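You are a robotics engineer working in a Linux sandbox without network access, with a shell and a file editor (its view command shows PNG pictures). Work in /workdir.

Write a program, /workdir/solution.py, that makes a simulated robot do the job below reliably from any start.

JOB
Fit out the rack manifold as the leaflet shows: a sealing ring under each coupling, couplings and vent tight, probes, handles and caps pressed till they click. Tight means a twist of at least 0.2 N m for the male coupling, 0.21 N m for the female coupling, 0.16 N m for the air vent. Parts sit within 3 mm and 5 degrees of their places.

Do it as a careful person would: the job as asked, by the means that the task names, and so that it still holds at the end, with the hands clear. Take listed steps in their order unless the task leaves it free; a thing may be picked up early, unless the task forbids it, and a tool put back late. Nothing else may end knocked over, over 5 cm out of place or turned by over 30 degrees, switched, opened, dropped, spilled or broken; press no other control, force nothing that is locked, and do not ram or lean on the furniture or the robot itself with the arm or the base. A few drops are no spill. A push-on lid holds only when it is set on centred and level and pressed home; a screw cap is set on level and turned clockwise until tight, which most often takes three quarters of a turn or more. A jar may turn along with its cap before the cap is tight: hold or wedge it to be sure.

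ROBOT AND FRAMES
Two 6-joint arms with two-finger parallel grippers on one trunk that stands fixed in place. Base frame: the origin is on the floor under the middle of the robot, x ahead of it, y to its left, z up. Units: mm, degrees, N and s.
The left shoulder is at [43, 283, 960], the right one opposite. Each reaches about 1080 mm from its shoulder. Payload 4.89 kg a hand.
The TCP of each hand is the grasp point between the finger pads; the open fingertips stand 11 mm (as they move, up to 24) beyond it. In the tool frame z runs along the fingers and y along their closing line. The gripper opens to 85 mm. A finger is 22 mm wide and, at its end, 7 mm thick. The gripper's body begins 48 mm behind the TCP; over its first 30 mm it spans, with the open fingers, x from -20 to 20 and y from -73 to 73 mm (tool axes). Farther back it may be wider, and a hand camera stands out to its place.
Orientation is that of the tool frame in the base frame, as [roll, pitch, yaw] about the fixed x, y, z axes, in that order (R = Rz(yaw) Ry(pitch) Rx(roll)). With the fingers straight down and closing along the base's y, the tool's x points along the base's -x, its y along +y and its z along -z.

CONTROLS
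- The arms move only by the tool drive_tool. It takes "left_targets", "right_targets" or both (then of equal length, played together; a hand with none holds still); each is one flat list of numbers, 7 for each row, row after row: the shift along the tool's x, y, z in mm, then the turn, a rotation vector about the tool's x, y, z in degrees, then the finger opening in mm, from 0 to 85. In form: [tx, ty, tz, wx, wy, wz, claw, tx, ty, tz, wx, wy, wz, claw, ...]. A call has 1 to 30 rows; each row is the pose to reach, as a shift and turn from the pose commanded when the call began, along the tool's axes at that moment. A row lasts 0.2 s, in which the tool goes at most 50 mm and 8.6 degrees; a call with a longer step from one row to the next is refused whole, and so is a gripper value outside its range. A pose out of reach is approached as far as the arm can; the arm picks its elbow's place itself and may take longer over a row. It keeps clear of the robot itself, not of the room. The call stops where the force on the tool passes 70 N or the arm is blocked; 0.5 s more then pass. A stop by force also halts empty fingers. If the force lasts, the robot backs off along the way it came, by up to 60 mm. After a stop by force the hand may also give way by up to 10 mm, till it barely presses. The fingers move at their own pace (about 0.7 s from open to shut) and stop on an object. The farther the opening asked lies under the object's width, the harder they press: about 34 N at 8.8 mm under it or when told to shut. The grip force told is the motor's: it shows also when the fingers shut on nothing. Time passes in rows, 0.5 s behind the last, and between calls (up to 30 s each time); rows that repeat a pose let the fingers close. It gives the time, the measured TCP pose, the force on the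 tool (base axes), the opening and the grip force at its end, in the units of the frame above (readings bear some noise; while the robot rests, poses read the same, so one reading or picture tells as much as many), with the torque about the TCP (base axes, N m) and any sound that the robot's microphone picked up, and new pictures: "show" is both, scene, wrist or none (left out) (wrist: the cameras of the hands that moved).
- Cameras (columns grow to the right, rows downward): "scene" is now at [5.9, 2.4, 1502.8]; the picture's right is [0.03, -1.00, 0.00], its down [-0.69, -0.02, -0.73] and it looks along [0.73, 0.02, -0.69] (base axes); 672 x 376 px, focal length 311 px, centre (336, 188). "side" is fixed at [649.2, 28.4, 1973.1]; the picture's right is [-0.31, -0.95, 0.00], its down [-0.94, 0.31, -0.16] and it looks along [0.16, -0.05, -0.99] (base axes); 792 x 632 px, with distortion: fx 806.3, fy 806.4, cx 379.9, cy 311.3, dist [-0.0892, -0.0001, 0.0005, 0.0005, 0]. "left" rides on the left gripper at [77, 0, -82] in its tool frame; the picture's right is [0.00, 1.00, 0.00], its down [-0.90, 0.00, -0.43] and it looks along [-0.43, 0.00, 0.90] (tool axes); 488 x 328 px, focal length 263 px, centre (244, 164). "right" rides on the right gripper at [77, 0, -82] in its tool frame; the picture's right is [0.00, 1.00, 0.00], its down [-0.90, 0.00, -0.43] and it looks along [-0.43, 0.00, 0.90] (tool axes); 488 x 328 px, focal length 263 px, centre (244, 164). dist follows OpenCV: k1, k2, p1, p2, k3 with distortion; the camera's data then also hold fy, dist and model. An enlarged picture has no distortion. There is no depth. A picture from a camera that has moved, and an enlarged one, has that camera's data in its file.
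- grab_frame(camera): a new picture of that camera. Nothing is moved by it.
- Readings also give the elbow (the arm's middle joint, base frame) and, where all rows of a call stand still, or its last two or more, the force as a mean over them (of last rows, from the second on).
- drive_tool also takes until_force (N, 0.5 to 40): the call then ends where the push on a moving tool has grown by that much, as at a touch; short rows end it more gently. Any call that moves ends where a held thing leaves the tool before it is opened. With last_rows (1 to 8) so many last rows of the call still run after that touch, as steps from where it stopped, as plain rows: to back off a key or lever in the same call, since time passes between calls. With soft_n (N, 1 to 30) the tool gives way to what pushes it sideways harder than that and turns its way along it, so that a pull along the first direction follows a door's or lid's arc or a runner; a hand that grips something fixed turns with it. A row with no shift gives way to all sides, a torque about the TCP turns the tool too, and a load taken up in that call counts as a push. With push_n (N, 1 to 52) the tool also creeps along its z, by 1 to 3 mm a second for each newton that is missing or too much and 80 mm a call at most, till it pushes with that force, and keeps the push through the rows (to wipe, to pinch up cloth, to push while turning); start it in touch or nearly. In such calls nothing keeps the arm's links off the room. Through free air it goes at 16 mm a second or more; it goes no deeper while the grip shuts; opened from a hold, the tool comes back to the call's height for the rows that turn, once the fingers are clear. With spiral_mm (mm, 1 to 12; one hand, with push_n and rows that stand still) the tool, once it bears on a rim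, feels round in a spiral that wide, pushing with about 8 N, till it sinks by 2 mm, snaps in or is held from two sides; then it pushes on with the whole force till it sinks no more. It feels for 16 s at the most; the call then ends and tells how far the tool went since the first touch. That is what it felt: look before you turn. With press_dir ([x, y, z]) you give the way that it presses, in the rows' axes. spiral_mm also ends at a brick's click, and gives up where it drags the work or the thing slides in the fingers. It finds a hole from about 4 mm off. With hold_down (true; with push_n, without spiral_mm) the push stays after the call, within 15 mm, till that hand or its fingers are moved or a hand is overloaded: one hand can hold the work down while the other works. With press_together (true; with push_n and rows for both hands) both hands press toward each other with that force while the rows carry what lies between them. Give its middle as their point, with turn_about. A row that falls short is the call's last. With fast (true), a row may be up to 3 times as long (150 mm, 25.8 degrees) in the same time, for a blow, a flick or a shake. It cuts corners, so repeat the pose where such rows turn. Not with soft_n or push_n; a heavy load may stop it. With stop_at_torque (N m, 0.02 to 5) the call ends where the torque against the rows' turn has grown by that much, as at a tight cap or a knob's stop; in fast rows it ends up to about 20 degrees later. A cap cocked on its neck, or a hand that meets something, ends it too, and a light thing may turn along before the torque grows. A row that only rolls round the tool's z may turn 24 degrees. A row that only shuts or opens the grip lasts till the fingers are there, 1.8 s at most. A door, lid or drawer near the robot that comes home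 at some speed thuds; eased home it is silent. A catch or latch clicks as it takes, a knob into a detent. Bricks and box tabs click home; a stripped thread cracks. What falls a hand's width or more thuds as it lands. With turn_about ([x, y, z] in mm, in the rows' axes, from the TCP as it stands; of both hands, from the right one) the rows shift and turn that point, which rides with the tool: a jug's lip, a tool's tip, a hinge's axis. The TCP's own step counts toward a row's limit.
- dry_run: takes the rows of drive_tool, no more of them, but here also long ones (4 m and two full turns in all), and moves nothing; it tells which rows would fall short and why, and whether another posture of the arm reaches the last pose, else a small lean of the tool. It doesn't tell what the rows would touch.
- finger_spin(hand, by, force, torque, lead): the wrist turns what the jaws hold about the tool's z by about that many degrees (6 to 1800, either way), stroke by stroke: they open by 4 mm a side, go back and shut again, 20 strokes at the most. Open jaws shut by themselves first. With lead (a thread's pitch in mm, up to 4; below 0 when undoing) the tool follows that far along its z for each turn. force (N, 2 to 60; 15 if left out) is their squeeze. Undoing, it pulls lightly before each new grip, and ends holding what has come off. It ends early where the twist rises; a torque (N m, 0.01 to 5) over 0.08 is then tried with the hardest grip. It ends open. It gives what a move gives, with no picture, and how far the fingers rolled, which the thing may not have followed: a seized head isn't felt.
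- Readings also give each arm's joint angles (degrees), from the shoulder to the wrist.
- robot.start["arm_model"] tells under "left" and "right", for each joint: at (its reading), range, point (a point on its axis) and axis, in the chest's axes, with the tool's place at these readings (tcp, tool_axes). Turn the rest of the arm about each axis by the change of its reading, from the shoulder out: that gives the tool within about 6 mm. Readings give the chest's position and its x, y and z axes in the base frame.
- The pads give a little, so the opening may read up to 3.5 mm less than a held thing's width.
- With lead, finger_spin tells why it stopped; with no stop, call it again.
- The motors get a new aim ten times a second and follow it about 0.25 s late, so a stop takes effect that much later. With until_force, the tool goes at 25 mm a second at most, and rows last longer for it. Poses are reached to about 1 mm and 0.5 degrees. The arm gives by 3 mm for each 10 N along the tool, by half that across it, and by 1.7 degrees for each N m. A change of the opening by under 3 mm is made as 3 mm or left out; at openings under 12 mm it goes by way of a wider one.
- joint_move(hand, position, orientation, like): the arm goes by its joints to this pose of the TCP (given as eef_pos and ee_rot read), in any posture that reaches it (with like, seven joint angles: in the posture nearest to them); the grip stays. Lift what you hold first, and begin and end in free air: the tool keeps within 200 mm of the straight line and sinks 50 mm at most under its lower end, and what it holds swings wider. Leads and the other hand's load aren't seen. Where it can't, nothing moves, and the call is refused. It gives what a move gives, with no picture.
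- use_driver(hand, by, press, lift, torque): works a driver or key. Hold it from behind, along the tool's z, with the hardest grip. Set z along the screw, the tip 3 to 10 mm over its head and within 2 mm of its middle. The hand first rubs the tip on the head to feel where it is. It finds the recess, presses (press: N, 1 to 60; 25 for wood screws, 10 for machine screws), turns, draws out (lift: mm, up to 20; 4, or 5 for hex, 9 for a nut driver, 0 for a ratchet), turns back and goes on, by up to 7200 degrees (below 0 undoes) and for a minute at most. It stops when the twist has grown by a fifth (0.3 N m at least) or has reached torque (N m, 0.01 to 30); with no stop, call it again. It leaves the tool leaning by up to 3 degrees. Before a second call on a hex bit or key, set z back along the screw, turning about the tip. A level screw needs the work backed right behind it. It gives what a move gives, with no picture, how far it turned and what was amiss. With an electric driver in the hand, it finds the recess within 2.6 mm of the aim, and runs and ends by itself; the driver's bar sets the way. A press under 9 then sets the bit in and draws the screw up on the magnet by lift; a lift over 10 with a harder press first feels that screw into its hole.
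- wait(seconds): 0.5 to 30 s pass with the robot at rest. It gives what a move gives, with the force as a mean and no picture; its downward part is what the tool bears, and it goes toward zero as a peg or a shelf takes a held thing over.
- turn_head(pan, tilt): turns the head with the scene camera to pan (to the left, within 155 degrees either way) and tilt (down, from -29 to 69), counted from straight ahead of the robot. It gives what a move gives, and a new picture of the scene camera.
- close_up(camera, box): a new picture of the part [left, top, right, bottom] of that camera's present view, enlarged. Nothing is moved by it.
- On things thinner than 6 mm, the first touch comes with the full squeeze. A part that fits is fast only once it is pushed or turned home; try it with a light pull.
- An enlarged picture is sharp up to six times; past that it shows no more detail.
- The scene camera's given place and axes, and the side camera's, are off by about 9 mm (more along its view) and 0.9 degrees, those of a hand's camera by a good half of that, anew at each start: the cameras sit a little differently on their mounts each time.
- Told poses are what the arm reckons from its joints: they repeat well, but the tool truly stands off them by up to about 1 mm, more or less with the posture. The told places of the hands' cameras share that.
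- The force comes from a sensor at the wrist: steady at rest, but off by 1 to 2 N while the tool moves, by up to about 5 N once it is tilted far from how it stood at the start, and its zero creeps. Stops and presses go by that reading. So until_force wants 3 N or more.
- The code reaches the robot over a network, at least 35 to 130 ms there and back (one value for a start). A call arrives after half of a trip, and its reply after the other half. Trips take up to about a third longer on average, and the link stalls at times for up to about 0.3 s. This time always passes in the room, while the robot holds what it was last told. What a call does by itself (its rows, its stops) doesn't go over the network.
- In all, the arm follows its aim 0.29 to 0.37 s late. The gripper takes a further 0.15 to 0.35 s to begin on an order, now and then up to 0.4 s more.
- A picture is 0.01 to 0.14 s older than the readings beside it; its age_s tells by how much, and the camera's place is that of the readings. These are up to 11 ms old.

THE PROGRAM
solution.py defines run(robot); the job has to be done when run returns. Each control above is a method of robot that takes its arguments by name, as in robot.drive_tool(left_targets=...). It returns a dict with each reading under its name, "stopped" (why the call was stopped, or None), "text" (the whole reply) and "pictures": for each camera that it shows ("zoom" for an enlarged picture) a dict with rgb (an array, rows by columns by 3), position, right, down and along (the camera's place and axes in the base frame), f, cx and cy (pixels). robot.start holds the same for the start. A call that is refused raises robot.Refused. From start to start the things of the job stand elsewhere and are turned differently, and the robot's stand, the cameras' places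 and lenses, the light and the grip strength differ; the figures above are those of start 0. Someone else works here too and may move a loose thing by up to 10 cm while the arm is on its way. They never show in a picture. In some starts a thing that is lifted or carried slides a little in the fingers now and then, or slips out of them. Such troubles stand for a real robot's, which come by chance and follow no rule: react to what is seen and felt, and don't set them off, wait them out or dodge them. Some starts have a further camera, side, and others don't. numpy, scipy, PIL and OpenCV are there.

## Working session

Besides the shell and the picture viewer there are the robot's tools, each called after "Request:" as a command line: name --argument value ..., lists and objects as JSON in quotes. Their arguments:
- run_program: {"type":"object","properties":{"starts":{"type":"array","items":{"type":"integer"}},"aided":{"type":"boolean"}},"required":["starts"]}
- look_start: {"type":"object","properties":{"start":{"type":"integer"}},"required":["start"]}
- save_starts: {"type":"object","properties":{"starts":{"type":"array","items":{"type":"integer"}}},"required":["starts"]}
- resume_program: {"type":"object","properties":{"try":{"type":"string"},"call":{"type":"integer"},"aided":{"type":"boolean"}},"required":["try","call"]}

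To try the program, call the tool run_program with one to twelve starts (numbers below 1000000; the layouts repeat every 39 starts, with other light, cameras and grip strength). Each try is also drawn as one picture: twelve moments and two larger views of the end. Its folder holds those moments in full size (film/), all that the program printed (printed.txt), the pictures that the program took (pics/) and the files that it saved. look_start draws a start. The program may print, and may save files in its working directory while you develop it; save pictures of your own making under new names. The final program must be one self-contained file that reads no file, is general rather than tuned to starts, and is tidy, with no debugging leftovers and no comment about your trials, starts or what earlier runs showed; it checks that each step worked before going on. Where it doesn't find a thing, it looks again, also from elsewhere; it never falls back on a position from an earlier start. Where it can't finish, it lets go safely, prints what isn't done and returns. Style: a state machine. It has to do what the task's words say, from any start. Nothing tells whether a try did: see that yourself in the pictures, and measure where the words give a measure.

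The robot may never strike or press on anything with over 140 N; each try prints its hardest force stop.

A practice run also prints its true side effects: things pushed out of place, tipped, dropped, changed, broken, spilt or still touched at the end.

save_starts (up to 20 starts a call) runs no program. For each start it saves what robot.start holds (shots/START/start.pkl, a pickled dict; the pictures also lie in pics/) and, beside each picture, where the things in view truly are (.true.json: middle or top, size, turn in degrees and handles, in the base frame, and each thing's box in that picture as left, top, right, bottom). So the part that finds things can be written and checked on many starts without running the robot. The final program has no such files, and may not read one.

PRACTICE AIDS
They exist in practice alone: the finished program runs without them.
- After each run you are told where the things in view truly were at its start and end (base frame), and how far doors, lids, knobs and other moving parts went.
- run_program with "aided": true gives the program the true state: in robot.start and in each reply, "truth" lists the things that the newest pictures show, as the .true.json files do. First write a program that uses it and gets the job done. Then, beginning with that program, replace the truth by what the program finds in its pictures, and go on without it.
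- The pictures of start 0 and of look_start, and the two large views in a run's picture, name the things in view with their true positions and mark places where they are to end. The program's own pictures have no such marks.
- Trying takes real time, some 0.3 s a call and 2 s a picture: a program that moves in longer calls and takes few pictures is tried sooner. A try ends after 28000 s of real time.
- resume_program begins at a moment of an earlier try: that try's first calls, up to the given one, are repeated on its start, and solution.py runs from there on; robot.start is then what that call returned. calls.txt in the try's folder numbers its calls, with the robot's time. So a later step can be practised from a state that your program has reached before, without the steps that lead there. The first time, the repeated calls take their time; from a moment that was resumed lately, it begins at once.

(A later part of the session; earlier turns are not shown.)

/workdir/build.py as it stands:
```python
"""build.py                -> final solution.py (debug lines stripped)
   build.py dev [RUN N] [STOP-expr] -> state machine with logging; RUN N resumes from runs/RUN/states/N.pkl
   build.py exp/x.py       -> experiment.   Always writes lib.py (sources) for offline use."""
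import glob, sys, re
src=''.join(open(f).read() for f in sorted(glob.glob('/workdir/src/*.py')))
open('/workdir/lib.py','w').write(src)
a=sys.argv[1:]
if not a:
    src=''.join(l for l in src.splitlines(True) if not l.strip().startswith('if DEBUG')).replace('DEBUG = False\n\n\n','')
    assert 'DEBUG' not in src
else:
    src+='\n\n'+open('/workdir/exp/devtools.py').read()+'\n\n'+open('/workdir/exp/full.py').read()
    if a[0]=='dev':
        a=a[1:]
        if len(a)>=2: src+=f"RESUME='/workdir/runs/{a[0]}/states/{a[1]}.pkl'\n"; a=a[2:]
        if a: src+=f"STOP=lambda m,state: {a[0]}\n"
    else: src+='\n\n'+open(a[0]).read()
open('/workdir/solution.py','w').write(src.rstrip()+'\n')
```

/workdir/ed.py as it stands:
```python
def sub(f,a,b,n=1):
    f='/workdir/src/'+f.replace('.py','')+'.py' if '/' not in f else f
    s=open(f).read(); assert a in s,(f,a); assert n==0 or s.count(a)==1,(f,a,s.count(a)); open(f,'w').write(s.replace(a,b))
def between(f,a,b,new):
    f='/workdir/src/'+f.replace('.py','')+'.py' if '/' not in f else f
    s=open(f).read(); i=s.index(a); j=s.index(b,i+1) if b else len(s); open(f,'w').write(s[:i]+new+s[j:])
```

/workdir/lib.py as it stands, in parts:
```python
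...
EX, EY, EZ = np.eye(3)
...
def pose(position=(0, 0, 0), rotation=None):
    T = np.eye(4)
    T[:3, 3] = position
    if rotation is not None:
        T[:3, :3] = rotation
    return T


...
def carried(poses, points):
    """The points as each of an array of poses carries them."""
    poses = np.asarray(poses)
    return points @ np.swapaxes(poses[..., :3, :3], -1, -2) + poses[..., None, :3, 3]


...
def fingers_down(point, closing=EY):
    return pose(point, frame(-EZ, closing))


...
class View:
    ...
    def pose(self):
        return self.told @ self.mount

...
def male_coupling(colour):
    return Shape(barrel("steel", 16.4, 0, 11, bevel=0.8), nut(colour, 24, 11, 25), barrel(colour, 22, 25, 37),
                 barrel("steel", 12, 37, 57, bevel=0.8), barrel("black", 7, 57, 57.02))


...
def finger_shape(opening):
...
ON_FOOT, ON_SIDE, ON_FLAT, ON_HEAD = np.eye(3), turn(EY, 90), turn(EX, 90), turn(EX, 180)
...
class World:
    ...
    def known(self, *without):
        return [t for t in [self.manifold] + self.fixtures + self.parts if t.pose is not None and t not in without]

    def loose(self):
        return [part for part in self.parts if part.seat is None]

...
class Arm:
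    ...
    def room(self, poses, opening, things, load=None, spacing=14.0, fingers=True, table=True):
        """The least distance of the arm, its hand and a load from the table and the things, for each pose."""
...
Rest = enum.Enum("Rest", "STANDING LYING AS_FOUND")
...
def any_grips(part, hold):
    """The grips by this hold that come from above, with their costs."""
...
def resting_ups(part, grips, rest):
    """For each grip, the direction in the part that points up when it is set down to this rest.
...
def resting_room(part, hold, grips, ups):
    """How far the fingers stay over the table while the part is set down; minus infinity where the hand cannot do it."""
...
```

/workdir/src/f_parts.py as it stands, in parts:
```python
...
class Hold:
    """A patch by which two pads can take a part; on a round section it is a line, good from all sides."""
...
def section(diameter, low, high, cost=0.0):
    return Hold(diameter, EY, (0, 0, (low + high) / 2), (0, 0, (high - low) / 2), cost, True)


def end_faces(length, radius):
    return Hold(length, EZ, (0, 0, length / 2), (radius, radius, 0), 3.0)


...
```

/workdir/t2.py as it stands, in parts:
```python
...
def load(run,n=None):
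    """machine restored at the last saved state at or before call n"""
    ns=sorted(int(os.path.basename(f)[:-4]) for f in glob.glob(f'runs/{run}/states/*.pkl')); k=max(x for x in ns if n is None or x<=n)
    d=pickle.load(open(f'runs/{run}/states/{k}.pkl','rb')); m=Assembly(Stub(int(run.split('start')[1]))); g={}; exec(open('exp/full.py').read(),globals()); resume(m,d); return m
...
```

```bash
cd /workdir && cat src/l_handling.py && cat t24.py
```

```text
# ---------------------------------------------------------------------------
# Taking parts and setting them down
# ---------------------------------------------------------------------------

def look_before_taking(arm, part):
    """Makes sure that the part is still there; an upright one is measured once more."""
    view = arm.camera.close_up(part.middle, 2 * part.shape.radius + 35)
    sights = arm.world.sights([view], part.middle, part)
    if not sights or judge(part.shape, part.pose, sights)[1] < 0.3:
        return
    upright = part.pose[2, 2] > 0.9999
    T = refine(part.shape, part.pose, sights, FLAT) if upright else arm.world.settle(part, part.pose, sights)[0]
    quality, seen = judge(part.shape, T, sights)
    moved = norm(view.project(apply(T, part.shape.middle)) - view.project(part.middle)) / view.scale(part.middle)
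    if DEBUG: log('  pre-grasp', part.name, 'q %.2f seen %.2f moved %.1f' % (quality, seen, moved), 'turn %.1f' % angle_between(T[:3, 2], part.pose[:3, 2]))
    if quality < 0.25 or moved > 3 or angle_between(T[:3, 2], part.pose[:3, 2]) > 10:
        raise Setback(f"the {part.name} is not where it was")
    if upright and seen > 0.7:
        part.pose = T


def still_holds(arm):
    return arm.load is not None and abs(arm.opening - arm.grip_width) < 4 and arm.reading("finger_force") > 6


def fit_load(part, before, tool, view):
    """The pose of a held part in one picture; it keeps the known pose unless another fits clearly better."""
    sights = [(view, hidden_from(view, apply(before, part.shape.middle), []))]
    closing = tool[:3, 1]
    axes = frame(before[:3, 2], closing) if abs(before[:3, 2] @ closing) < 0.5 else tool[:3, :3]
    shape = probe("steel") if part.kind is PROBE else part.shape
    coaxial = abs(before[:3, 2] @ tool[:3, 2]) > 0.995
    slack = (2, 0.5, 3, 1.5, 5, 15)
    near = refine(shape, before, sights, (0.4, 0.3, 3, 0.05, 0.05, 15) if coaxial else slack, (2, 1.5, 1), axes)
    far = refine(shape, before, sights, slack, (5, 4, 3, 2, 1.5, 1), axes)
    qualities = [judge(shape, T, sights)[0] for T in (near, far)]
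    T = far if qualities[1] > qualities[0] + 0.12 else near
    ends = [(0, 0, 0), (0, 0, part.shape.high[2])]
    shift = norm(view.project(apply(T, ends)) - view.project(apply(before, ends))).max() / view.scale(T[:3, 3])
    if DEBUG: log('  in hand', part.name, 'q %.2f near %.2f far %.2f' % (judge(shape, before, sights)[0], *qualities), 'shift %.1f' % shift, (apply(T, part.shape.middle) - apply(before, part.shape.middle)) @ tool[:3, :3], 'axis', (T[:3, 2] - before[:3, 2]) @ tool[:3, :3] * 57.3); keep('hand', view, part, before, T, tool)
    return T if max(qualities) > 0.3 and shift > (2.6 if part.kind in RINGS else 1.7) else before


def measure_load(arm, part):
    """Looks at the held part and brings its pose in the hand up to date; tells whether it had slid."""
    if not still_holds(arm):
        raise Setback(f"the {part.name} has slipped")
    view = arm.camera.close_up(apply(arm.pose @ arm.load.pose, part.shape.middle), 2 * part.shape.radius + 20)
    tool, before = view.gripper[0].pose, view.gripper.pop().pose
    T = fit_load(part, before, tool, view)
    arm.load.pose = inverse(tool) @ T
    return T is not before


def feel_support(arm, T):
    """Touches the surface under the open fingers; returns how much higher it lies than was thought."""
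    world = arm.world
    corners = finger_shape(round(arm.opening)).skin(3.0)
    tips = apply(T, corners[corners[:, 2] > corners[:, 2].max() - 0.1])
    drops = np.arange(-1, 14, 0.1)
    under = world.clearance(tips - drops[:, None, None] * EZ, world.known()).min(1) <= 0
    drop = drops[under.argmax()]
    if under.any() and arm.feel(shifted(T, -(drop + 3) * EZ), 4, 1.2):
        error = arm.pose[2, 3] - T[2, 3] + drop
        if DEBUG: log('  support', 'drop %.1f error %.1f' % (drop, error))
        return error if abs(error) < 3 else 0.0
    return 0.0


def take(arm, part, pick):
    arm.travel(shifted(part.pose @ pick.grip, 60 * pick.way_out), pick.opening)
    look_before_taking(arm, part)
    T = part.pose @ pick.grip
    above, is_thin = shifted(T, 60 * pick.way_out), part.kind in RINGS
    part.failed_closings.append(T[:3, 1])
    arm.glide(shifted(T, 40 * pick.way_out))
    if arm.feel(shifted(T, 2 * is_thin * EZ), 7, 5.0):
        if DEBUG: log('  met', arm.pose[:3, 3] - T[:3, 3], arm.force)
        arm.glide(above)
        raise Setback(f"the fingers met something on their way to the {part.name}")
    if is_thin:
        part.pose = shifted(part.pose, feel_support(arm, T) * EZ)
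        T = shifted(part.pose @ pick.grip, -max(pick.grip[2, 3] - finger_tip(pick.hold.width) + 0.4, 0) * EZ)
    arm.settle(T)
    width = arm.set_claw(pick.hold.width - (2 if is_thin else 9))
    if is_thin and arm.reading("finger_force") < 6:
        width = arm.set_claw(pick.hold.width - 6)
    if DEBUG: log('  grip', part.name, 'width', width, 'of', pick.hold.width, 'force', arm.reading('finger_force'), 'tilt %.0f' % angle_between(T[:3, 2], -EZ), 'cost %.1f' % pick.cost, 'patch on pad', apply(inverse(pick.grip), pick.hold.middle) - (0, 0, finger_tip(pick.hold.width)), 'miss', (arm.pose - T)[:3, 3])
    held = inverse(arm.pose) @ part.pose
    held[1, 3] -= apply(held, pick.hold.middle)[1]
    if not -3.5 < width - pick.hold.width < 2 or arm.reading("finger_force") < 6:
        fault = f"the fingers did not close on the {part.name}"
    else:
        arm.load, arm.grip_width = Thing(part.name, part.shape, held), width
        before = part.pose
        part.lose(part.middle)
        if not arm.feel(shifted(T, 10 * pick.way_out), 10, 4.0):
            part.failed_closings.clear()
            arm.glide(above, step=25.0)
            measure_load(arm, part)
            return
        arm.glide(T)
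        arm.load, part.pose, fault = None, before, f"the {part.name} is stuck"
    arm.set_claw(pick.opening)
    arm.glide(above)
    raise Setback(fault)


def let_go(arm, part, gap=7.0):
    """Opens the fingers and takes them straight up, clear of the part."""
    part.pose, arm.load = arm.pose @ arm.load.pose, None
    arm.set_claw(min(arm.opening + 2 * gap, 85))
    top = apply(part.pose, part.shape.corners)[:, 2].max()
    arm.rise(8, 8.0)
    arm.rise(max(top + 32 - arm.aim[2, 3], 10))


def set_down(arm, part, pick, spots):
    """Sets the held part down on one of the spots, the way the pick meant it to rest if it can."""
    grip = inverse(arm.load.pose)
    ups = pick.up, resting_ups(part, grip[None], Rest.LYING)[0], unit(-grip[:3, 2])
    place = next(filter(None, (best_place(arm, part, pick.hold, grip, up, spots, arm.aim) for up in ups)), None)
    if place is None:
        raise Setback(f"there is no place to set the {part.name} down")
    T = place[0]
    arm.travel(shifted(T, 35 * EZ))
    if measure_load(arm, part):
        T = pose(T[:3, 3], (T @ inverse(grip) @ inverse(arm.load.pose))[:3, :3])
        arm.glide(shifted(T, 35 * EZ))
    if arm.feel(shifted(T, 5 * EZ), 7, 5.0) and arm.pose[2, 3] - T[2, 3] > 12:
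        arm.rise(30)
        raise Upset(f"something is in the way of the {part.name}")
    touched = arm.feel(shifted(T, -4 * EZ), 3.5, 1.0)
    if DEBUG: log('  set down', part.name, touched, 'dz %.1f' % (arm.pose[2, 3] - T[2, 3]), 'F', arm.force, 'tilt %.0f' % angle_between(T[:3, 2], -EZ), T[:3, 3])
    let_go(arm, part)
    part.times_laid += 1


def abandon(arm, part):
    """Lowers the held part onto whatever is under it and lets it go there."""
    arm.feel(shifted(arm.aim, (arm.world.level - arm.aim[2, 3]) * EZ), 5, 5.0)
    let_go(arm, part)
    part.lose(part.middle)
"""census: chain of moves from every rest of every kind to a fit"""
from t2 import *
import lib
from multiprocessing import Pool
def chain(arg):
    run,n,name,rest,xy,yaw=arg
    m=load(run,n); W=m.world; p=m.part=next(p for p in W.loose() if p.name==name); m.use=lambda a:setattr(m,'arm',a)
    m.job=job=next(j for j in m.jobs if (j.kind,j.colour)==(p.kind,p.colour))
    for a in m.arms: a.aim=fingers_down((520,300*a.sign,1040))
    if rest is not None:
        R=rest; h=-((p.shape.corners-p.shape.middle)@R[2]).min(); p.pose=pose((*xy,W.level+h),turn(EZ,yaw)@R)@pose(-p.shape.middle)
    out=[]; t=time.time(); p.times_laid=0
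    for step in range(5):
        if any(plan_fitting(a,job,p) for a in m.fitters(job)): out.append('FIT'); break
        if not m.choose_move(): out.append('STUCK'); break
        k=m.pick; T=best_place(m.arm,p,k.hold,k.grip,k.up,m.spots(),p.pose@k.grip)[0]
        out.append('%s w%g t%d>%d c%.0f'%(m.arm.name[0],k.hold.width,angle_between((p.pose@k.grip)[:3,2],-EZ),angle_between(T[:3,2],-EZ),k.cost))
        p.pose=T@inverse(k.grip); p.times_laid+=1
        if p.kind is HANDLE and 0.1<abs(k.up[2])<0.9:
            lv=p.pose[:3,1]*np.sign(k.up[1]); R=turn(np.cross(lv,EZ),angle_between(lv,EZ))@p.pose[:3,:3]; p.pose=pose((*p.middle[:2],W.level+7.5),R)@pose(-p.shape.middle)
    return name,None if rest is None else rest[2].round().tolist(),xy,out,round(time.time()-t)
if __name__=='__main__':
    A=[('023_start14',1330,'red small cap',None,None,0),('023_start12',855,'red handle',None,None,0)]
    for name in ('red male coupling','red female coupling','brass air vent','white probe','red handle','red small cap','red large cap'):
        for rest in (ON_HEAD,ON_FLAT if 'handle' in name else ON_SIDE,ON_FOOT if 'probe' in name else None):
            if rest is not None: A.append(('023_start7',430,name,rest,(560,-60),70))
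    for r in Pool(2).imap(chain,A): print(*r,flush=True)
```

```bash
cd /workdir && cat src/n_machine.py
```

```text
# ---------------------------------------------------------------------------
# The state machine
# ---------------------------------------------------------------------------

State = enum.Enum("State", "SPOT_MANIFOLD CALIBRATE SURVEY TAKE_STOCK FEEL_TABLE CHOOSE_JOB SHIFT_MANIFOLD LOCATE SEARCH "
                           "PLAN MOVE_PART FIT CHECK_RING FEEL_SEAT SCREW PRESS CHECK_HOME RECOVER FINISH END")


class Assembly:
    """Each state has a method of its name, which does the state's work and returns the next state."""

    JOB_SETBACKS, JOB_MOVES, JOB_TRIES, ALL_SETBACKS = 12, 24, 3, 40

    def __init__(self, robot):
        self.link, self.world, self.jobs = Link(robot), World(), make_jobs()
        self.arms = [Arm(self.link, name, self.world) for name in ("left", "right")]
        self.head = Camera(self.link, "scene")
        self.arm, self.job, self.part, self.pick = self.arms[0], None, None, None
        self.findings, self.surveyed, self.levelled, self.trapped = {}, False, False, None
        self.views, self.visited = [], []
        self.setbacks = self.failed_recoveries = 0

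    def run(self):
        state = State.SPOT_MANIFOLD
        while state is not State.END:
            if DEBUG: trace(self, state)
            try:
                state = getattr(self, state.name.lower())()
            except Setback as setback:
                state = self.set_back(state, setback)

    def set_back(self, state, setback):
        print(f"Setback: {setback}.")
        if DEBUG: log('SETBACK', state.name, self.job, '|', setback)
        self.setbacks += 1
        self.failed_recoveries = self.failed_recoveries + 1 if state is State.RECOVER else 0
        if self.job:
            self.job.setbacks += 1
        if isinstance(setback, Upset) or (self.job and self.job.setbacks % 3 == 0):
            self.surveyed = False
        return State.RECOVER if self.setbacks < self.ALL_SETBACKS and self.failed_recoveries < 5 else State.FINISH

    def use(self, arm):
        """Makes this the working arm, with the other one out of its way."""
        for other in self.arms:
            if other is not arm:
                self.arm = other
                other.park()
        self.arm = arm
        return arm

    def nearest_arms(self, point):
        """The arms, the one that is better placed for this point first."""
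        return sorted(self.arms, key=lambda arm: arm.span(point) - 40 * (arm is self.arm))

    def fitters(self, job):
        place = self.world.place(job.port)
        return [arm for arm in self.nearest_arms(place) if spare_reach(arm, place) > 8]

    def spots(self):
        """Free spots from which the present job's part can go on to its place."""
        fitters = self.fitters(self.job) if self.job else []
        return free_spots([self.arm] + (fitters[:1] if self.arm not in fitters else []), self.part)

    def spot_manifold(self):
        for arm in self.arms:
            arm.park()
        middle = np.r_[self.world.AREA.mean(0), self.world.level + BAR_TOP]
        for pan, aside in ((None, 0), (20, 300), (-20, -300), (0, 0)):
            if pan is not None:
                self.link.call("turn_head", pan=pan, tilt=45)
                self.head.whole = self.head.picture()
            T, score = spot_manifold(self.world, [self.head.close_up(middle + aside * EY, 460)])
            if DEBUG: log('  scene score %.2f' % score)
            if score > 0.3:
                self.world.move_manifold(T)
                return State.CALIBRATE if len(self.findings) < 2 else State.SURVEY
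        raise Setback("the manifold is not in sight")

    def calibrate(self):
        for arm in self.arms:
            if arm not in self.findings:
                self.findings[arm] = calibrate(self.use(arm))
        reconcile(self.world, self.findings)
        return State.SURVEY

    def survey(self):
        world = self.world
        if world.fixtures:
            find_manifold(self.use(self.nearest_arms(world.manifold.middle)[0]))
        arms = sorted(self.arms, key=lambda arm: arm is not self.arm)
        self.views, self.visited = [view for arm in arms for view in overview(self.use(arm))], []
        find_fixtures(world, self.views)
        if DEBUG: log('  fixtures', [(f.name, f.pose[:2, 3].round(), round(bearing(f.pose[:3, 0]))) for f in world.fixtures])
        self.surveyed = True
        return State.TAKE_STOCK

    def take_stock(self):
        """Inspects the places where the last wide views show something of a missing part's colour."""
        spots = [spot for spot in leads(self.world, self.views) if all(norm(spot - old) > 25 for old in self.visited)]
        if not spots or len(self.visited) > 30:
            if DEBUG: stock(self)
            return State.CHOOSE_JOB if self.levelled else State.FEEL_TABLE
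        spot = min(spots[:8], key=lambda p: (self.nearest_arms(p)[0] is not self.arm, norm(p - self.arm.aim[:3, 3])))
        self.visited.append(spot)
        inspect(self.use(self.nearest_arms(spot)[0]), spot)
        return State.TAKE_STOCK

    def feel_table(self):
        self.levelled = True
        for arm in sorted(self.arms, key=lambda arm: arm is not self.arm):
            for spot, _ in free_spots([arm], None)[:1]:
                touch_table(self.use(arm), spot)
        return State.CHOOSE_JOB

    def open_jobs(self):
        return [job for job in self.jobs if not job.done and job.setbacks < self.JOB_SETBACKS]

    def choose_job(self):
        self.job = job = next((job for job in self.open_jobs() if job.needs is None or job.needs.done), None)
        if job is None:
            return State.FINISH
        lost = [part for part in self.world.loose() if part.pose is None and part.last_seen is not None]
        if lost and job.moves < self.JOB_MOVES / 2:
            self.part, job.moves = lost[0], job.moves + 0.5
            return State.SEARCH
        if not all(self.fitters(other) for other in self.open_jobs()) and (job.setbacks < 3 or not self.fitters(job)):
            self.trapped = None
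            return State.SHIFT_MANIFOLD
        if job.part is None:
            return State.LOCATE
        self.use(self.arm if self.arm in self.fitters(job) else self.fitters(job)[0])
        return State.CHECK_RING if job.kind in RINGS else State.FEEL_SEAT

    def shift_manifold(self):
        """Drags the manifold within the arms' reach and off a trapped part, after clearing the way."""
        world = self.world
        self.count_move()
        drag = plan_drag(self.arms, [job.port for job in self.open_jobs()], self.trapped)
        if DEBUG: log('  drag', drag.shift, 'tilt %.0f' % angle_between(drag.tilt[:3, 2], EZ), drag.arm.name, apply(inverse(world.manifold.pose), drag.grip[:3, 3]), [p.name for p in drag.in_the_way])
        world.reserved = [Thing("manifold", world.manifold.shape, shifted(world.manifold.pose, drag.shift))]
        if state := self.clear_away(drag.in_the_way):
            return state
        self.use(drag.arm)
        drag_manifold(drag)
        world.reserved, self.job.moves = [], self.job.moves - 0.5
        find_manifold(drag.arm)
        if self.trapped:
            self.trapped.failed_closings.clear()
        return State.CHOOSE_JOB

    def count_move(self):
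        self.job.moves += 1
        if self.job.moves > self.JOB_MOVES:
            self.job.setbacks = self.JOB_SETBACKS
            raise Setback(f"the {self.job} does not come any nearer to being fitted")

    def locate(self):
        """Chooses a part for the job and measures how it lies now."""
        job, place = self.job, self.world.place(self.job.port)
        parts = [part for part in self.world.loose() if (part.kind, part.colour) == (job.kind, job.colour)]
        self.part = part = min(parts, key=lambda p: math.inf if p.pose is None else norm(p.middle - place))
        if part.pose is None:
            return State.SEARCH
        self.count_move()
        inspect(self.use(self.nearest_arms(part.middle)[0]), part.middle)
        if DEBUG: log('  located', part.name, part.pose is not None and (part.middle, part.pose[:3, 2], round(float(part.quality), 2)))
        return State.LOCATE if part.pose is None else State.PLAN

    def search(self):
        """Looks for a missing part: round where it was last, then all over the table, then from other sides."""
        job, place = self.job, self.part.last_seen
        job.searches += 1
        self.views, self.visited = [], []
        if place is not None:
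            self.part.last_seen, place = None, np.r_[place[:2], self.world.level]
            job.searches -= 1
            arm = self.use(self.nearest_arms(place)[0])
            for _ in range(2):
                self.views.append(arm.look(place, 340, 400, [view.eye for view in self.views]))
        elif job.searches % 2:
            return State.SURVEY
        elif job.searches < 5:
            for spot in hiding_places(self.world):
                arm, eyes = self.use(self.nearest_arms(spot)[0]), [spot + 300 * EZ] * (job.searches > 2)
                self.views.append(arm.look(spot, 300, 400, eyes))
        else:
            job.setbacks = self.JOB_SETBACKS
            raise Setback(f"the {self.part.name} is nowhere to be seen")
        return State.TAKE_STOCK

    def plan(self):
        """Fits the part if it lies right for that; else stands it up, lays it in the open, or makes room round it."""
        world, job, part = self.world, self.job, self.part
        off = inverse(world.manifold.pose @ job.seat) @ part.pose
        aside, height = (RING_PLAY, 4.0) if job.kind in RINGS else (3.0, job.depth - 1.2)
        if norm(off[:2, 3]) < aside and abs(off[2, 3]) < height and off[2, 2] > 0.995 and job.tries < self.JOB_TRIES:
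            job.part, part.seat = part, job.seat @ off
            return State.CHOOSE_JOB
        skin = apply(part.pose, part.shape.skin(6.0))
        is_hemmed_in = world.gaps(skin, [world.manifold], 40.0).min() < 30 and skin[:, 2].min() < world.level + 25
        if not is_hemmed_in or len(part.failed_closings) < 2:
            for arm in self.nearest_arms(part.middle):
                self.pick = plan_fitting(arm, job, part) if arm in self.fitters(job) else None
                if self.pick:
                    self.use(arm)
                    return State.FIT
            if self.choose_move():
                return State.MOVE_PART
        gaps = {other: world.gaps(skin, [other], 60.0).min() for other in world.loose()
                if other is not part and other.pose is not None}
        if state := self.clear_away(sorted((other for other in gaps if gaps[other] < 45), key=gaps.get)):
            return state
        if not is_hemmed_in or part.pose is None:
            raise Setback(f"there is no way to get at the {part.name}")
        self.trapped = part
        return State.SHIFT_MANIFOLD

    def choose_move(self):
        """Finds an arm and a pick for moving the present part to a free spot, upright if it can; tells whether there is one."""
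        working, part = self.arm, self.part
        for as_found, self.arm in itertools.product((False, True), self.nearest_arms(part.middle)):
            spots = self.spots()
            standing = None if as_found or part.kind is PROBE else plan_move(self.arm, part, Rest.STANDING, spots)
            awkward = not standing or standing.cost > 10 + 3 * part.times_laid
            lying = plan_move(self.arm, part, Rest.AS_FOUND if as_found else Rest.LYING, spots) if awkward else None
            if DEBUG: log('  moves', self.arm.name, as_found, standing and round(standing.cost, 1), lying and round(lying.cost, 1))
            self.pick = standing if standing and (not lying or standing.cost < lying.cost + 6) else lying
            if self.pick:
                self.use(self.arm)
                return True
        self.arm = working
        return False

    def clear_away(self, parts):
        """The state that takes the first movable one of these parts to a free spot, or None."""
        for self.part in (part for part in parts if part.pose is not None):
            inspect(self.use(self.nearest_arms(self.part.middle)[0]), self.part.middle)
            if self.part.pose is None:
                return State.CHOOSE_JOB
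            if self.choose_move():
                return State.MOVE_PART
        return None

    def move_part(self):
        take(self.arm, self.part, self.pick)
        set_down(self.arm, self.part, self.pick, self.spots())
        return State.CHOOSE_JOB

    def fit(self):
        """Checks the place and what lies in it, then takes the part there."""
        world, arm, job, part = self.world, self.arm, self.job, self.part
        view = locate_place(arm, job)
        if job.torque and job.needs and find_ring(world, job.needs, view)[1] > RING_PLAY + 1:
            job.needs.done = False
            raise Setback(f"the ring for the {job} is not in its seat")
        lost = [other for other in world.loose() if other.kind is job.kind and other.pose is None]
        if job.kind in RINGS and lost and norm(part.middle - world.place(job.port)) > 20:
            if find_ring(world, job, view)[0] is not None:
                job.part = lost[0]
                return State.CHECK_RING
        take(arm, part, self.pick)
        self.link.sounds.clear()
        insert(arm, job, part)
        job.part, job.tries, job.clicked = part, 0, "snap" in self.link.sounds
        part.seat, held = inverse(self.world.manifold.pose) @ arm.pose @ arm.load.pose, arm.load.pose
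        if job.torque and norm(held[:2, 3]) < 1.5 and angle_between(held[:3, 2], -EZ) < 2.5:
            part.pose, arm.load = arm.pose @ held, None
            return State.SCREW
        let_go(arm, part, 2.5 if job.kind in RINGS else 5.0)
        return State.CHECK_RING if job.kind in RINGS else State.FEEL_SEAT

    def give_up_seat(self):
        """From now on the job's part counts as lying loose somewhere near its place."""
        job = self.job
        job.part.lose(self.world.place(job.port))
        job.part = None
        raise Setback(f"the {job} does not sit in its place")

    def accept(self):
        job = self.job
        job.part.seat, job.done = job.seat, True
        self.world.move_manifold(self.world.manifold.pose)
        print(f"Fitted: the {job}.")
        return State.CHOOSE_JOB

    def check_ring(self):
        """A ring that lies on the lip of its port is taken again."""
        job = self.job
        job.tries += 1
        T, offset = find_ring(self.world, job, locate_place(self.arm, job))
        if T is None:
            self.give_up_seat()
        if offset < RING_PLAY:
            return self.accept()
        self.count_move()
        self.part, job.part = job.part, None
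        self.part.pose, self.part.seat, self.part.quality = shifted(T, (job.depth + 0.5) * EZ), None, 0.5
        return State.PLAN

    def feel_seat(self):
        """Touches the part that was put in its place, to see whether it can be fastened there."""
        arm, job = self.arm, self.job
        proud = touch_top(arm, job)
        if not -3 < proud < job.depth - 1.2 or job.tries >= self.JOB_TRIES:
            arm.rise(30)
            self.give_up_seat()
        if not job.torque:
            return State.PRESS
        arm.rise(15)
        grip_in_place(arm, job, proud)
        return State.SCREW

    def screw(self):
        self.job.tries += 1
        screw_home(self.arm, self.job)
        return State.CHECK_HOME

    def press(self):
        self.job.tries += 1
        press_home(self.arm, self.job)
        self.arm.rise(6, 6.0)
        if not self.job.clicked:
            raise Setback(f"the {self.job} has not clicked")
        return State.CHECK_HOME

    def check_home(self):
        """A part that has clicked or got tight must also stand at the right height."""
        proud = touch_top(self.arm, self.job)
        self.arm.rise(30)
        if abs(proud) > 2.3:
            self.job.clicked = False
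            raise Setback(f"the {self.job} is not down in its place")
        return self.accept()

    def recover(self):
        """Gets the hand free and empty, then takes up the work where it stands."""
        arm = self.arm
        if arm.load and not still_holds(arm):
            self.part.lose(arm.pose[:3, 3])
            arm.load = None
        if arm.load and self.failed_recoveries > 1:
            abandon(arm, self.part)
        if arm.room([arm.aim], arm.opening, self.world.known(), arm.load) < 15:
            arm.feel(arm.within_reach(shifted(arm.aim, 50 * EZ), 3), 12, 5.0)
        if arm.load:
            set_down(arm, self.part, self.pick, self.spots())
        return State.CHOOSE_JOB if self.surveyed else State.SPOT_MANIFOLD

    def finish(self):
        """Lets go of whatever is held, takes both hands clear and reports."""
        for arm in sorted(self.arms, key=lambda arm: arm is not self.arm):
            try:
                if arm.load:
                    abandon(arm, self.part)
                arm.park()
            except Setback as setback:
                print(f"The {arm.name} arm stays where it is: {setback}.")
        left = [str(job) for job in self.jobs if not job.done]
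        print("Not done: " + "; ".join(left) + "." if left else "The manifold is fitted out.")
        return State.END


def run(robot):
    Assembly(robot).run()
```

```bash
cd /workdir && cat src/f_parts.py
```

```text
# ---------------------------------------------------------------------------
# The parts and their places on the manifold
# ---------------------------------------------------------------------------

@dataclass(frozen=True)
class Port:
    """A place on the manifold: its top in the manifold's frame, and the rims that show there."""
    x: float
    y: float
    z: float
    rims: tuple = ()

    @property
    def top(self):
        return np.array([self.x, self.y, self.z])


MALE_PORTS = {c: Port(MALE_X, y, 66.4, ((13.8, 0), (15.45, 0), (9.6, -1.4))) for c, y in BAR_Y.items()}
FEMALE_PORTS = {c: Port(FEMALE_X, y, 66.4, ((16.0, 0), (17.67, 0), (11.7, -1.4))) for c, y in BAR_Y.items()}
WELLS = {c: Port(WELL_X, y, 74.0, ((4.64, 0), (8.03, 0))) for c, y in BAR_Y.items()}
VALVES = {c: Port(VALVE_X, y, 71.0) for c, y in BAR_Y.items()}
VENT_PORT = Port(VENT_X, BAR_Y["red"], 64.0, ((7.85, 0), (12.05, 0)))
RIMMED_PORTS = [*MALE_PORTS.values(), *FEMALE_PORTS.values(), *WELLS.values(), VENT_PORT]

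ON_FOOT, ON_SIDE, ON_FLAT, ON_HEAD = np.eye(3), turn(EY, 90), turn(EX, 90), turn(EX, 180)


@dataclass(frozen=True, eq=False)
class Hold:
    """A patch by which two pads can take a part; on a round section it is a line, good from all sides."""
    width: float
    across: np.ndarray
    middle: tuple
    half: tuple
    cost: float = 0.0
    is_round: bool = False


def section(diameter, low, high, cost=0.0):
    return Hold(diameter, EY, (0, 0, (low + high) / 2), (0, 0, (high - low) / 2), cost, True)


def end_faces(length, radius):
    return Hold(length, EZ, (0, 0, length / 2), (radius, radius, 0), 3.0)


@dataclass(frozen=True, eq=False)
class Kind:
    """Rests are the ways it may lie, each with the headings that look different.

    It is fitted by its first hold, taken from above with the fingertips at the height tips.
    """
    name: str
    build: object
    rests: tuple
    tips: float
    holds: tuple


ALL_ROUND, HALF_ROUND = range(0, 360, 15), range(0, 180, 15)
COUPLING_RESTS = (ON_SIDE, ALL_ROUND), (ON_FOOT, (0, 20, 40)), (ON_HEAD, (0, 20, 40))
CAP_RESTS = (ON_FOOT, (0,)), (ON_SIDE, HALF_ROUND)
HANDLE_RESTS = (ON_FLAT, ALL_ROUND), (ON_FOOT, HALF_ROUND), (ON_HEAD, HALF_ROUND)

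SMALL_RING = Kind("small ring", sealing_ring(24.4, 17), ((ON_FOOT, (0,)),), -1.0, (section(24.4, 0, 2.8),))
LARGE_RING = Kind("large ring", sealing_ring(29, 21.3), ((ON_FOOT, (0,)),), -1.0, (section(29, 0, 2.8),))
MALE = Kind("male coupling", male_coupling, COUPLING_RESTS, 27.0,
            (section(22, 25, 37), section(12, 37, 56), section(16.4, 1, 11, 2), end_faces(57, 4)))
FEMALE = Kind("female coupling", female_coupling, COUPLING_RESTS, 28.0,
              (section(28.6, 26, 47), section(24.6, 48, 60, 1), section(20.6, 1, 11, 2), end_faces(61, 8)))
VENT = Kind("air vent", air_vent, COUPLING_RESTS, 30.0, (section(32, 20.5, 53.5), end_faces(63.5, 4)))
PROBE = Kind("probe", probe, ((ON_SIDE, ALL_ROUND), (ON_FOOT, (0,))), 26.0,
             (section(18, 20, 45), section(12, 46, 55, 1), end_faces(55, 3)))
HANDLE = Kind("handle", valve_handle, HANDLE_RESTS, 3.0,
              (Hold(15, EY, (0, 0, 6.2), (11, 0, 6)), Hold(50, EX, (0, 0, 17), (0, 3.7, 4)),
               Hold(20, EZ, (0, 0, 10), (8, 5, 0), 2)))
SMALL_CAP = Kind("small cap", dust_cap(21, 20), CAP_RESTS, 6.0, (section(21, 0.5, 19.5), end_faces(20, 8)))
LARGE_CAP = Kind("large cap", dust_cap(32, 15), CAP_RESTS, 3.0, (section(32, 0.5, 14.5), end_faces(15, 12)))
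RINGS, CAPS = (SMALL_RING, LARGE_RING), (SMALL_CAP, LARGE_CAP)
RING_PLAY = 2.0
BORES = {SMALL_CAP: 6.5, LARGE_CAP: 12.5}


class Part(Thing):
    def __init__(self, kind, colour):
        super().__init__(f"{colour} {kind.name}", kind.build(colour))
        self.kind, self.colour = kind, colour
        self.quality, self.times_laid, self.failed_closings = 0.0, 0, []
        self.seat = self.last_seen = None

    def lose(self, place):
        self.pose, self.seat, self.quality, self.last_seen = None, None, 0.0, place

    def end_for_end(self):
        """The half turn that swaps its ends and leaves its coloured stretch in place."""
        heights = np.concatenate([piece.corners[:, 2] for piece in self.shape.pieces if piece.paint == self.colour])
        return pose((0, 0, heights.min() + heights.max()), ON_HEAD)

    def resting(self, x, y, level):
        """The poses in which it may rest with its middle over this point."""
        for rest, headings in self.kind.rests:
            height = -((self.shape.corners - self.shape.middle) @ rest[2]).min()
            for yaw in headings:
                yield pose((x, y, level + height), turn(EZ, yaw) @ rest) @ pose(-self.shape.middle)


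def make_parts():
    parts = [Part(kind, colour) for kind in (MALE, FEMALE, HANDLE, SMALL_CAP, LARGE_CAP) for colour in BAR_Y]
    pairs = (SMALL_RING, "green"), (LARGE_RING, "orange"), (PROBE, "white")
    return parts + [Part(VENT, "brass")] + [Part(kind, colour) for kind, colour in pairs * 2]


@dataclass(eq=False)
class Job:
    """One part to be fitted. Home and mouth are the heights of its foot when it is fitted and where it enters."""
    kind: Kind
    colour: str
    port: Port
    home: float
    mouth: float
    needs: object = None
    torque: float = 0.0
    pitch: float = 0.0
    part: Part = None
    clicked: bool = False
    done: bool = False
    setbacks: int = 0
    moves: int = 0
    searches: int = 0
    tries: int = 0

    @property
    def seat(self):
        return pose((self.port.x, self.port.y, self.home))

    @property
    def depth(self):
        return self.mouth - self.home

    def __str__(self):
        return f"{self.colour} {self.kind.name} on the {'return' if self.port.y > 0 else 'supply'} bar"


def make_jobs():
    """The steps in the leaflet's order; threads get one and a half times the twist that counts as tight."""
    small = {c: Job(SMALL_RING, "green", MALE_PORTS[c], 65.0, 66.4) for c in BAR_Y}
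    large = {c: Job(LARGE_RING, "orange", FEMALE_PORTS[c], 65.0, 66.4) for c in BAR_Y}
    male = {c: Job(MALE, c, MALE_PORTS[c], 56.5, 67.0, small[c], 1.5 * 0.2, 1.4) for c in BAR_Y}
    female = {c: Job(FEMALE, c, FEMALE_PORTS[c], 56.5, 67.0, large[c], 1.5 * 0.21, 1.8) for c in BAR_Y}
    return [*small.values(), *large.values(), *male.values(), *female.values(),
            Job(VENT, "brass", VENT_PORT, 54.0, 64.0, None, 1.5 * 0.16, 1.4),
            *(Job(PROBE, "white", WELLS[c], 54.2, 74.0) for c in BAR_Y),
            *(Job(HANDLE, c, VALVES[c], 59.2, 71.0) for c in BAR_Y),
            *(Job(SMALL_CAP, c, MALE_PORTS[c], 98.1, 113.5, male[c]) for c in BAR_Y),
            *(Job(LARGE_CAP, c, FEMALE_PORTS[c], 107.0, 117.5, female[c]) for c in BAR_Y)]
```

```bash
cd /workdir && grep -n "def male_coupling" -A8 src/d_shapes.py; grep -n "def finger_shape" -B1 -A32 src/*.py | cut -d- -f3- | head -70; cat > t25.py <<'E'
from t2 import *
m=load('023_start7',430); W=m.world; p=m.part=next(p for p in W.loose() if p.name=='red male coupling')
R=ON_HEAD; h=-((p.shape.corners-p.shape.middle)@R[2]).min(); p.pose=pose((560,-60,W.level+h),R)@pose(-p.shape.middle)
for hold in p.kind.holds:
    g,c=any_grips(p,hold)
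    if not len(g): print(hold.width,'none'); continue
    ups=resting_ups(p,g,Rest.LYING); room=resting_room(p,hold,g,ups)
    tilt=np.degrees(np.arccos(-(p.pose@g)[:,2,2].clip(-1,1))).round()
    print(hold.width,[(t,int((tilt==t).sum()),round(float(room[tilt==t].max()),1)) for t in np.unique(tilt)])
E
python3 t25.py
```

```text
92:def male_coupling(colour):
93-    return Shape(barrel("steel", 16.4, 0, 11, bevel=0.8), nut(colour, 24, 11, 25), barrel(colour, 22, 25, 37),
94-                 barrel("steel", 12, 37, 57, bevel=0.8), barrel("black", 7, 57, 57.02))
95-
96-
97-def female_coupling(colour):
98-    return Shape(barrel("steel", 20.6, 0, 11, bevel=0.8), nut(colour, 28, 11, 25), barrel(colour, 28.6, 25, 48, bevel=0.8),
99-                 barrel("steel", 24.6, 48, 61, bevel=1.1), barrel("black", 15.8, 61, 61.02))
100-
@functools.lru_cache(None)
src/d_shapes.py:174:def finger_shape(opening):
    tip, w = finger_tip(opening), opening / 2
    pieces = []
    for side in ((1, 1), (-1, 1)):
        backing = np.array([(w + 7, tip - 6.5), (w + 13.5, tip - 13), (w + 13.5, tip - 44), (w + 7, tip - 44)])
        pieces += [block("hand", (-11, 11), (side[0] * w, side[0] * (w + 7)), (tip - 37.5, tip)),
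                   prism("hand", 0, (-7, 7), backing * side)]
    return Shape(*pieces)


@functools.lru_cache(None)
def link_shape(opening):
    """The levers that carry the fingers."""
    tip, w = finger_tip(opening), opening / 2
    y, z = np.interp(opening, (0, 30, 85), (56, 61, 62)), np.interp(opening, (0, 30, 85), (-64, -71, -88))
    outer = np.array([(w + 7, tip - 40), (w + 28, tip - 44), (w + 32, tip - 50), (y + 7, z), (y, z - 8), (30, -95)])
    inner = np.array([(w + 2, tip - 39), (w + 12, tip - 37), (20, -80), (7, -80)])
    return Shape(*(prism("hand", 0, (-half, half), outline * side)
                   for side in ((1, 1), (-1, 1)) for half, outline in ((13.5, outer), (19.5, inner))))


@functools.lru_cache(None)
def hand_shape():
    """The gripper's body with the camera."""
    return Shape(block("hand", (-20, 20), (-18, 18), (-100, -48)), barrel("hand", 78, -190, -98),
                 block("hand", (-53, 38), (-17, 17), (-122, -82)), block("hand", (64, 99), (-14, 14), (-117, -80)),
                 block("hand", (30, 80), (-8, 8), (-140, -100)))
22 none
12 [(np.float64(50.0), 180, 7.6), (np.float64(60.0), 1020, 8.2)]
16.4 [(np.float64(0.0), 210, -inf), (np.float64(10.0), 60, -inf)]
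57 none
```

```bash
cd /workdir && cat >> t25.py <<'E'
arm=m.arms[1]; arm.aim=fingers_down((520,-300,1040)); m.arm=arm; m.job=next(j for j in m.jobs if (j.kind,j.colour)==(p.kind,p.colour))
hold=p.kind.holds[1]; g,c=any_grips(p,hold); P=p.pose@g
low=carried(P,finger_shape(12).corners)[...,2].min(-1)-W.level
tilt=np.degrees(np.arccos(-P[:,2,2].clip(-1,1))).round()
for t in (50,60):
    k=np.flatnonzero(tilt==t); k=k[np.argsort(-low[k])][:1]
    print(t,low[k],c[k],P[k][0][:3,3]-p.middle, arm.room(P[k],20,W.known(p),spacing=9.0,fingers=False).min())
E
python3 t25.py | tail -2
```

```text
50 [-12.88] [6.28] [  0.    19.43 -17.35] 4.500601309625154
60 [-10.67] [6.51] [  0.    20.85 -17.5 ] 0.5601086887236306
```

```bash
cd /workdir && grep -n "^def nut" -A5 src/d_shapes.py; cat > e_tmp.py <<'E'
from ed import *
sub('src/f_parts.py','''            (section(22, 25, 37), section(12, 37, 56), section(16.4, 1, 11, 2), end_faces(57, 4)))''','''            (section(22, 25, 37), section(12, 37, 56), section(16.4, 1, 11, 2), end_faces(57, 4),
             Hold(24, EX, (0, 0, 18), (0, 6, 6), 8.0)))''')
E
python3 e_tmp.py && python3 build.py dev && python3 t24.py
```

```text
29:def nut(paint, across, low, high, x=0.0, y=0.0):
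30-    return Piece(paint, np.vstack([circle(across / math.sqrt(3), z, x, y, 6) for z in (low, high)]), True)
31-
32-
33-def block(paint, xs, ys, zs):
34-    return Piece(paint, [(x, y, z) for x in xs for y in ys for z in zs])
red small cap None None ['r w21 t30>60 c5', 'r w21 t29>59 c5', 'FIT'] 2
red handle None None ['l w50 t0>53 c6', 'r w50 t59>30 c7', 'FIT'] 1
red male coupling [0.0, 0.0, -1.0] (560, -60) ['r w24 t40>50 c11', 'r w12 t19>70 c5', 'FIT'] 2
red male coupling [-1.0, 0.0, 0.0] (560, -60) ['r w12 t19>70 c6', 'FIT'] 2
red female coupling [0.0, 0.0, -1.0] (560, -60) ['r w28.6 t59>29 c4', 'l w28.6 t30>59 c3', 'FIT'] 2
red female coupling [-1.0, 0.0, 0.0] (560, -60) ['r w28.6 t19>70 c4', 'FIT'] 2
brass air vent [0.0, 0.0, -1.0] (560, -60) ['r w32 t40>50 c2', 'r w32 t39>49 c2', 'FIT'] 3
brass air vent [-1.0, 0.0, 0.0] (560, -60) ['r w32 t39>50 c2', 'FIT'] 2
white probe [0.0, 0.0, -1.0] (560, -60) ['r w18 t30>60 c4', 'FIT'] 1
white probe [-1.0, 0.0, 0.0] (560, -60) ['FIT'] 0
white probe [0.0, 0.0, 1.0] (560, -60) ['FIT'] 1
red handle [0.0, 0.0, -1.0] (560, -60) ['r w50 t0>53 c6', 'l w50 t30>59 c7', 'FIT'] 0
red handle [0.0, 1.0, 0.0] (560, -60) ['r w50 t59>30 c7', 'FIT'] 0
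red small cap [0.0, 0.0, -1.0] (560, -60) ['r w21 t30>60 c5', 'l w21 t29>59 c5', 'FIT'] 2
red small cap [-1.0, 0.0, 0.0] (560, -60) ['r w21 t30>59 c6', 'FIT'] 1
red large cap [0.0, 0.0, -1.0] (560, -60) ['r w32 t50>39 c5', 'l w32 t30>59 c5', 'FIT'] 2
red large cap [-1.0, 0.0, 0.0] (560, -60) ['r w32 t30>59 c5', 'FIT'] 1
```

```bash
cd /workdir && grep -n "^def circle" -A4 src/*.py | cut -d- -f3-; python3 - <<'E'
from t2 import *
s=male_coupling('red'); print(s.pieces[1].corners[:6].round(1))
E
```

```text
src/d_shapes.py:18:def circle(radius, z, x=0.0, y=0.0, count=32):
    a = np.arange(count) * 2 * np.pi / count + np.pi / 2
    return np.stack([x + radius * np.cos(a), y + radius * np.sin(a), np.full(count, z)], 1)


[[  0.   13.9  11. ]
 [-12.    6.9  11. ]
 [-12.   -6.9  11. ]
 [ -0.  -13.9  11. ]
 [ 12.   -6.9  11. ]
 [ 12.    6.9  11. ]]
```

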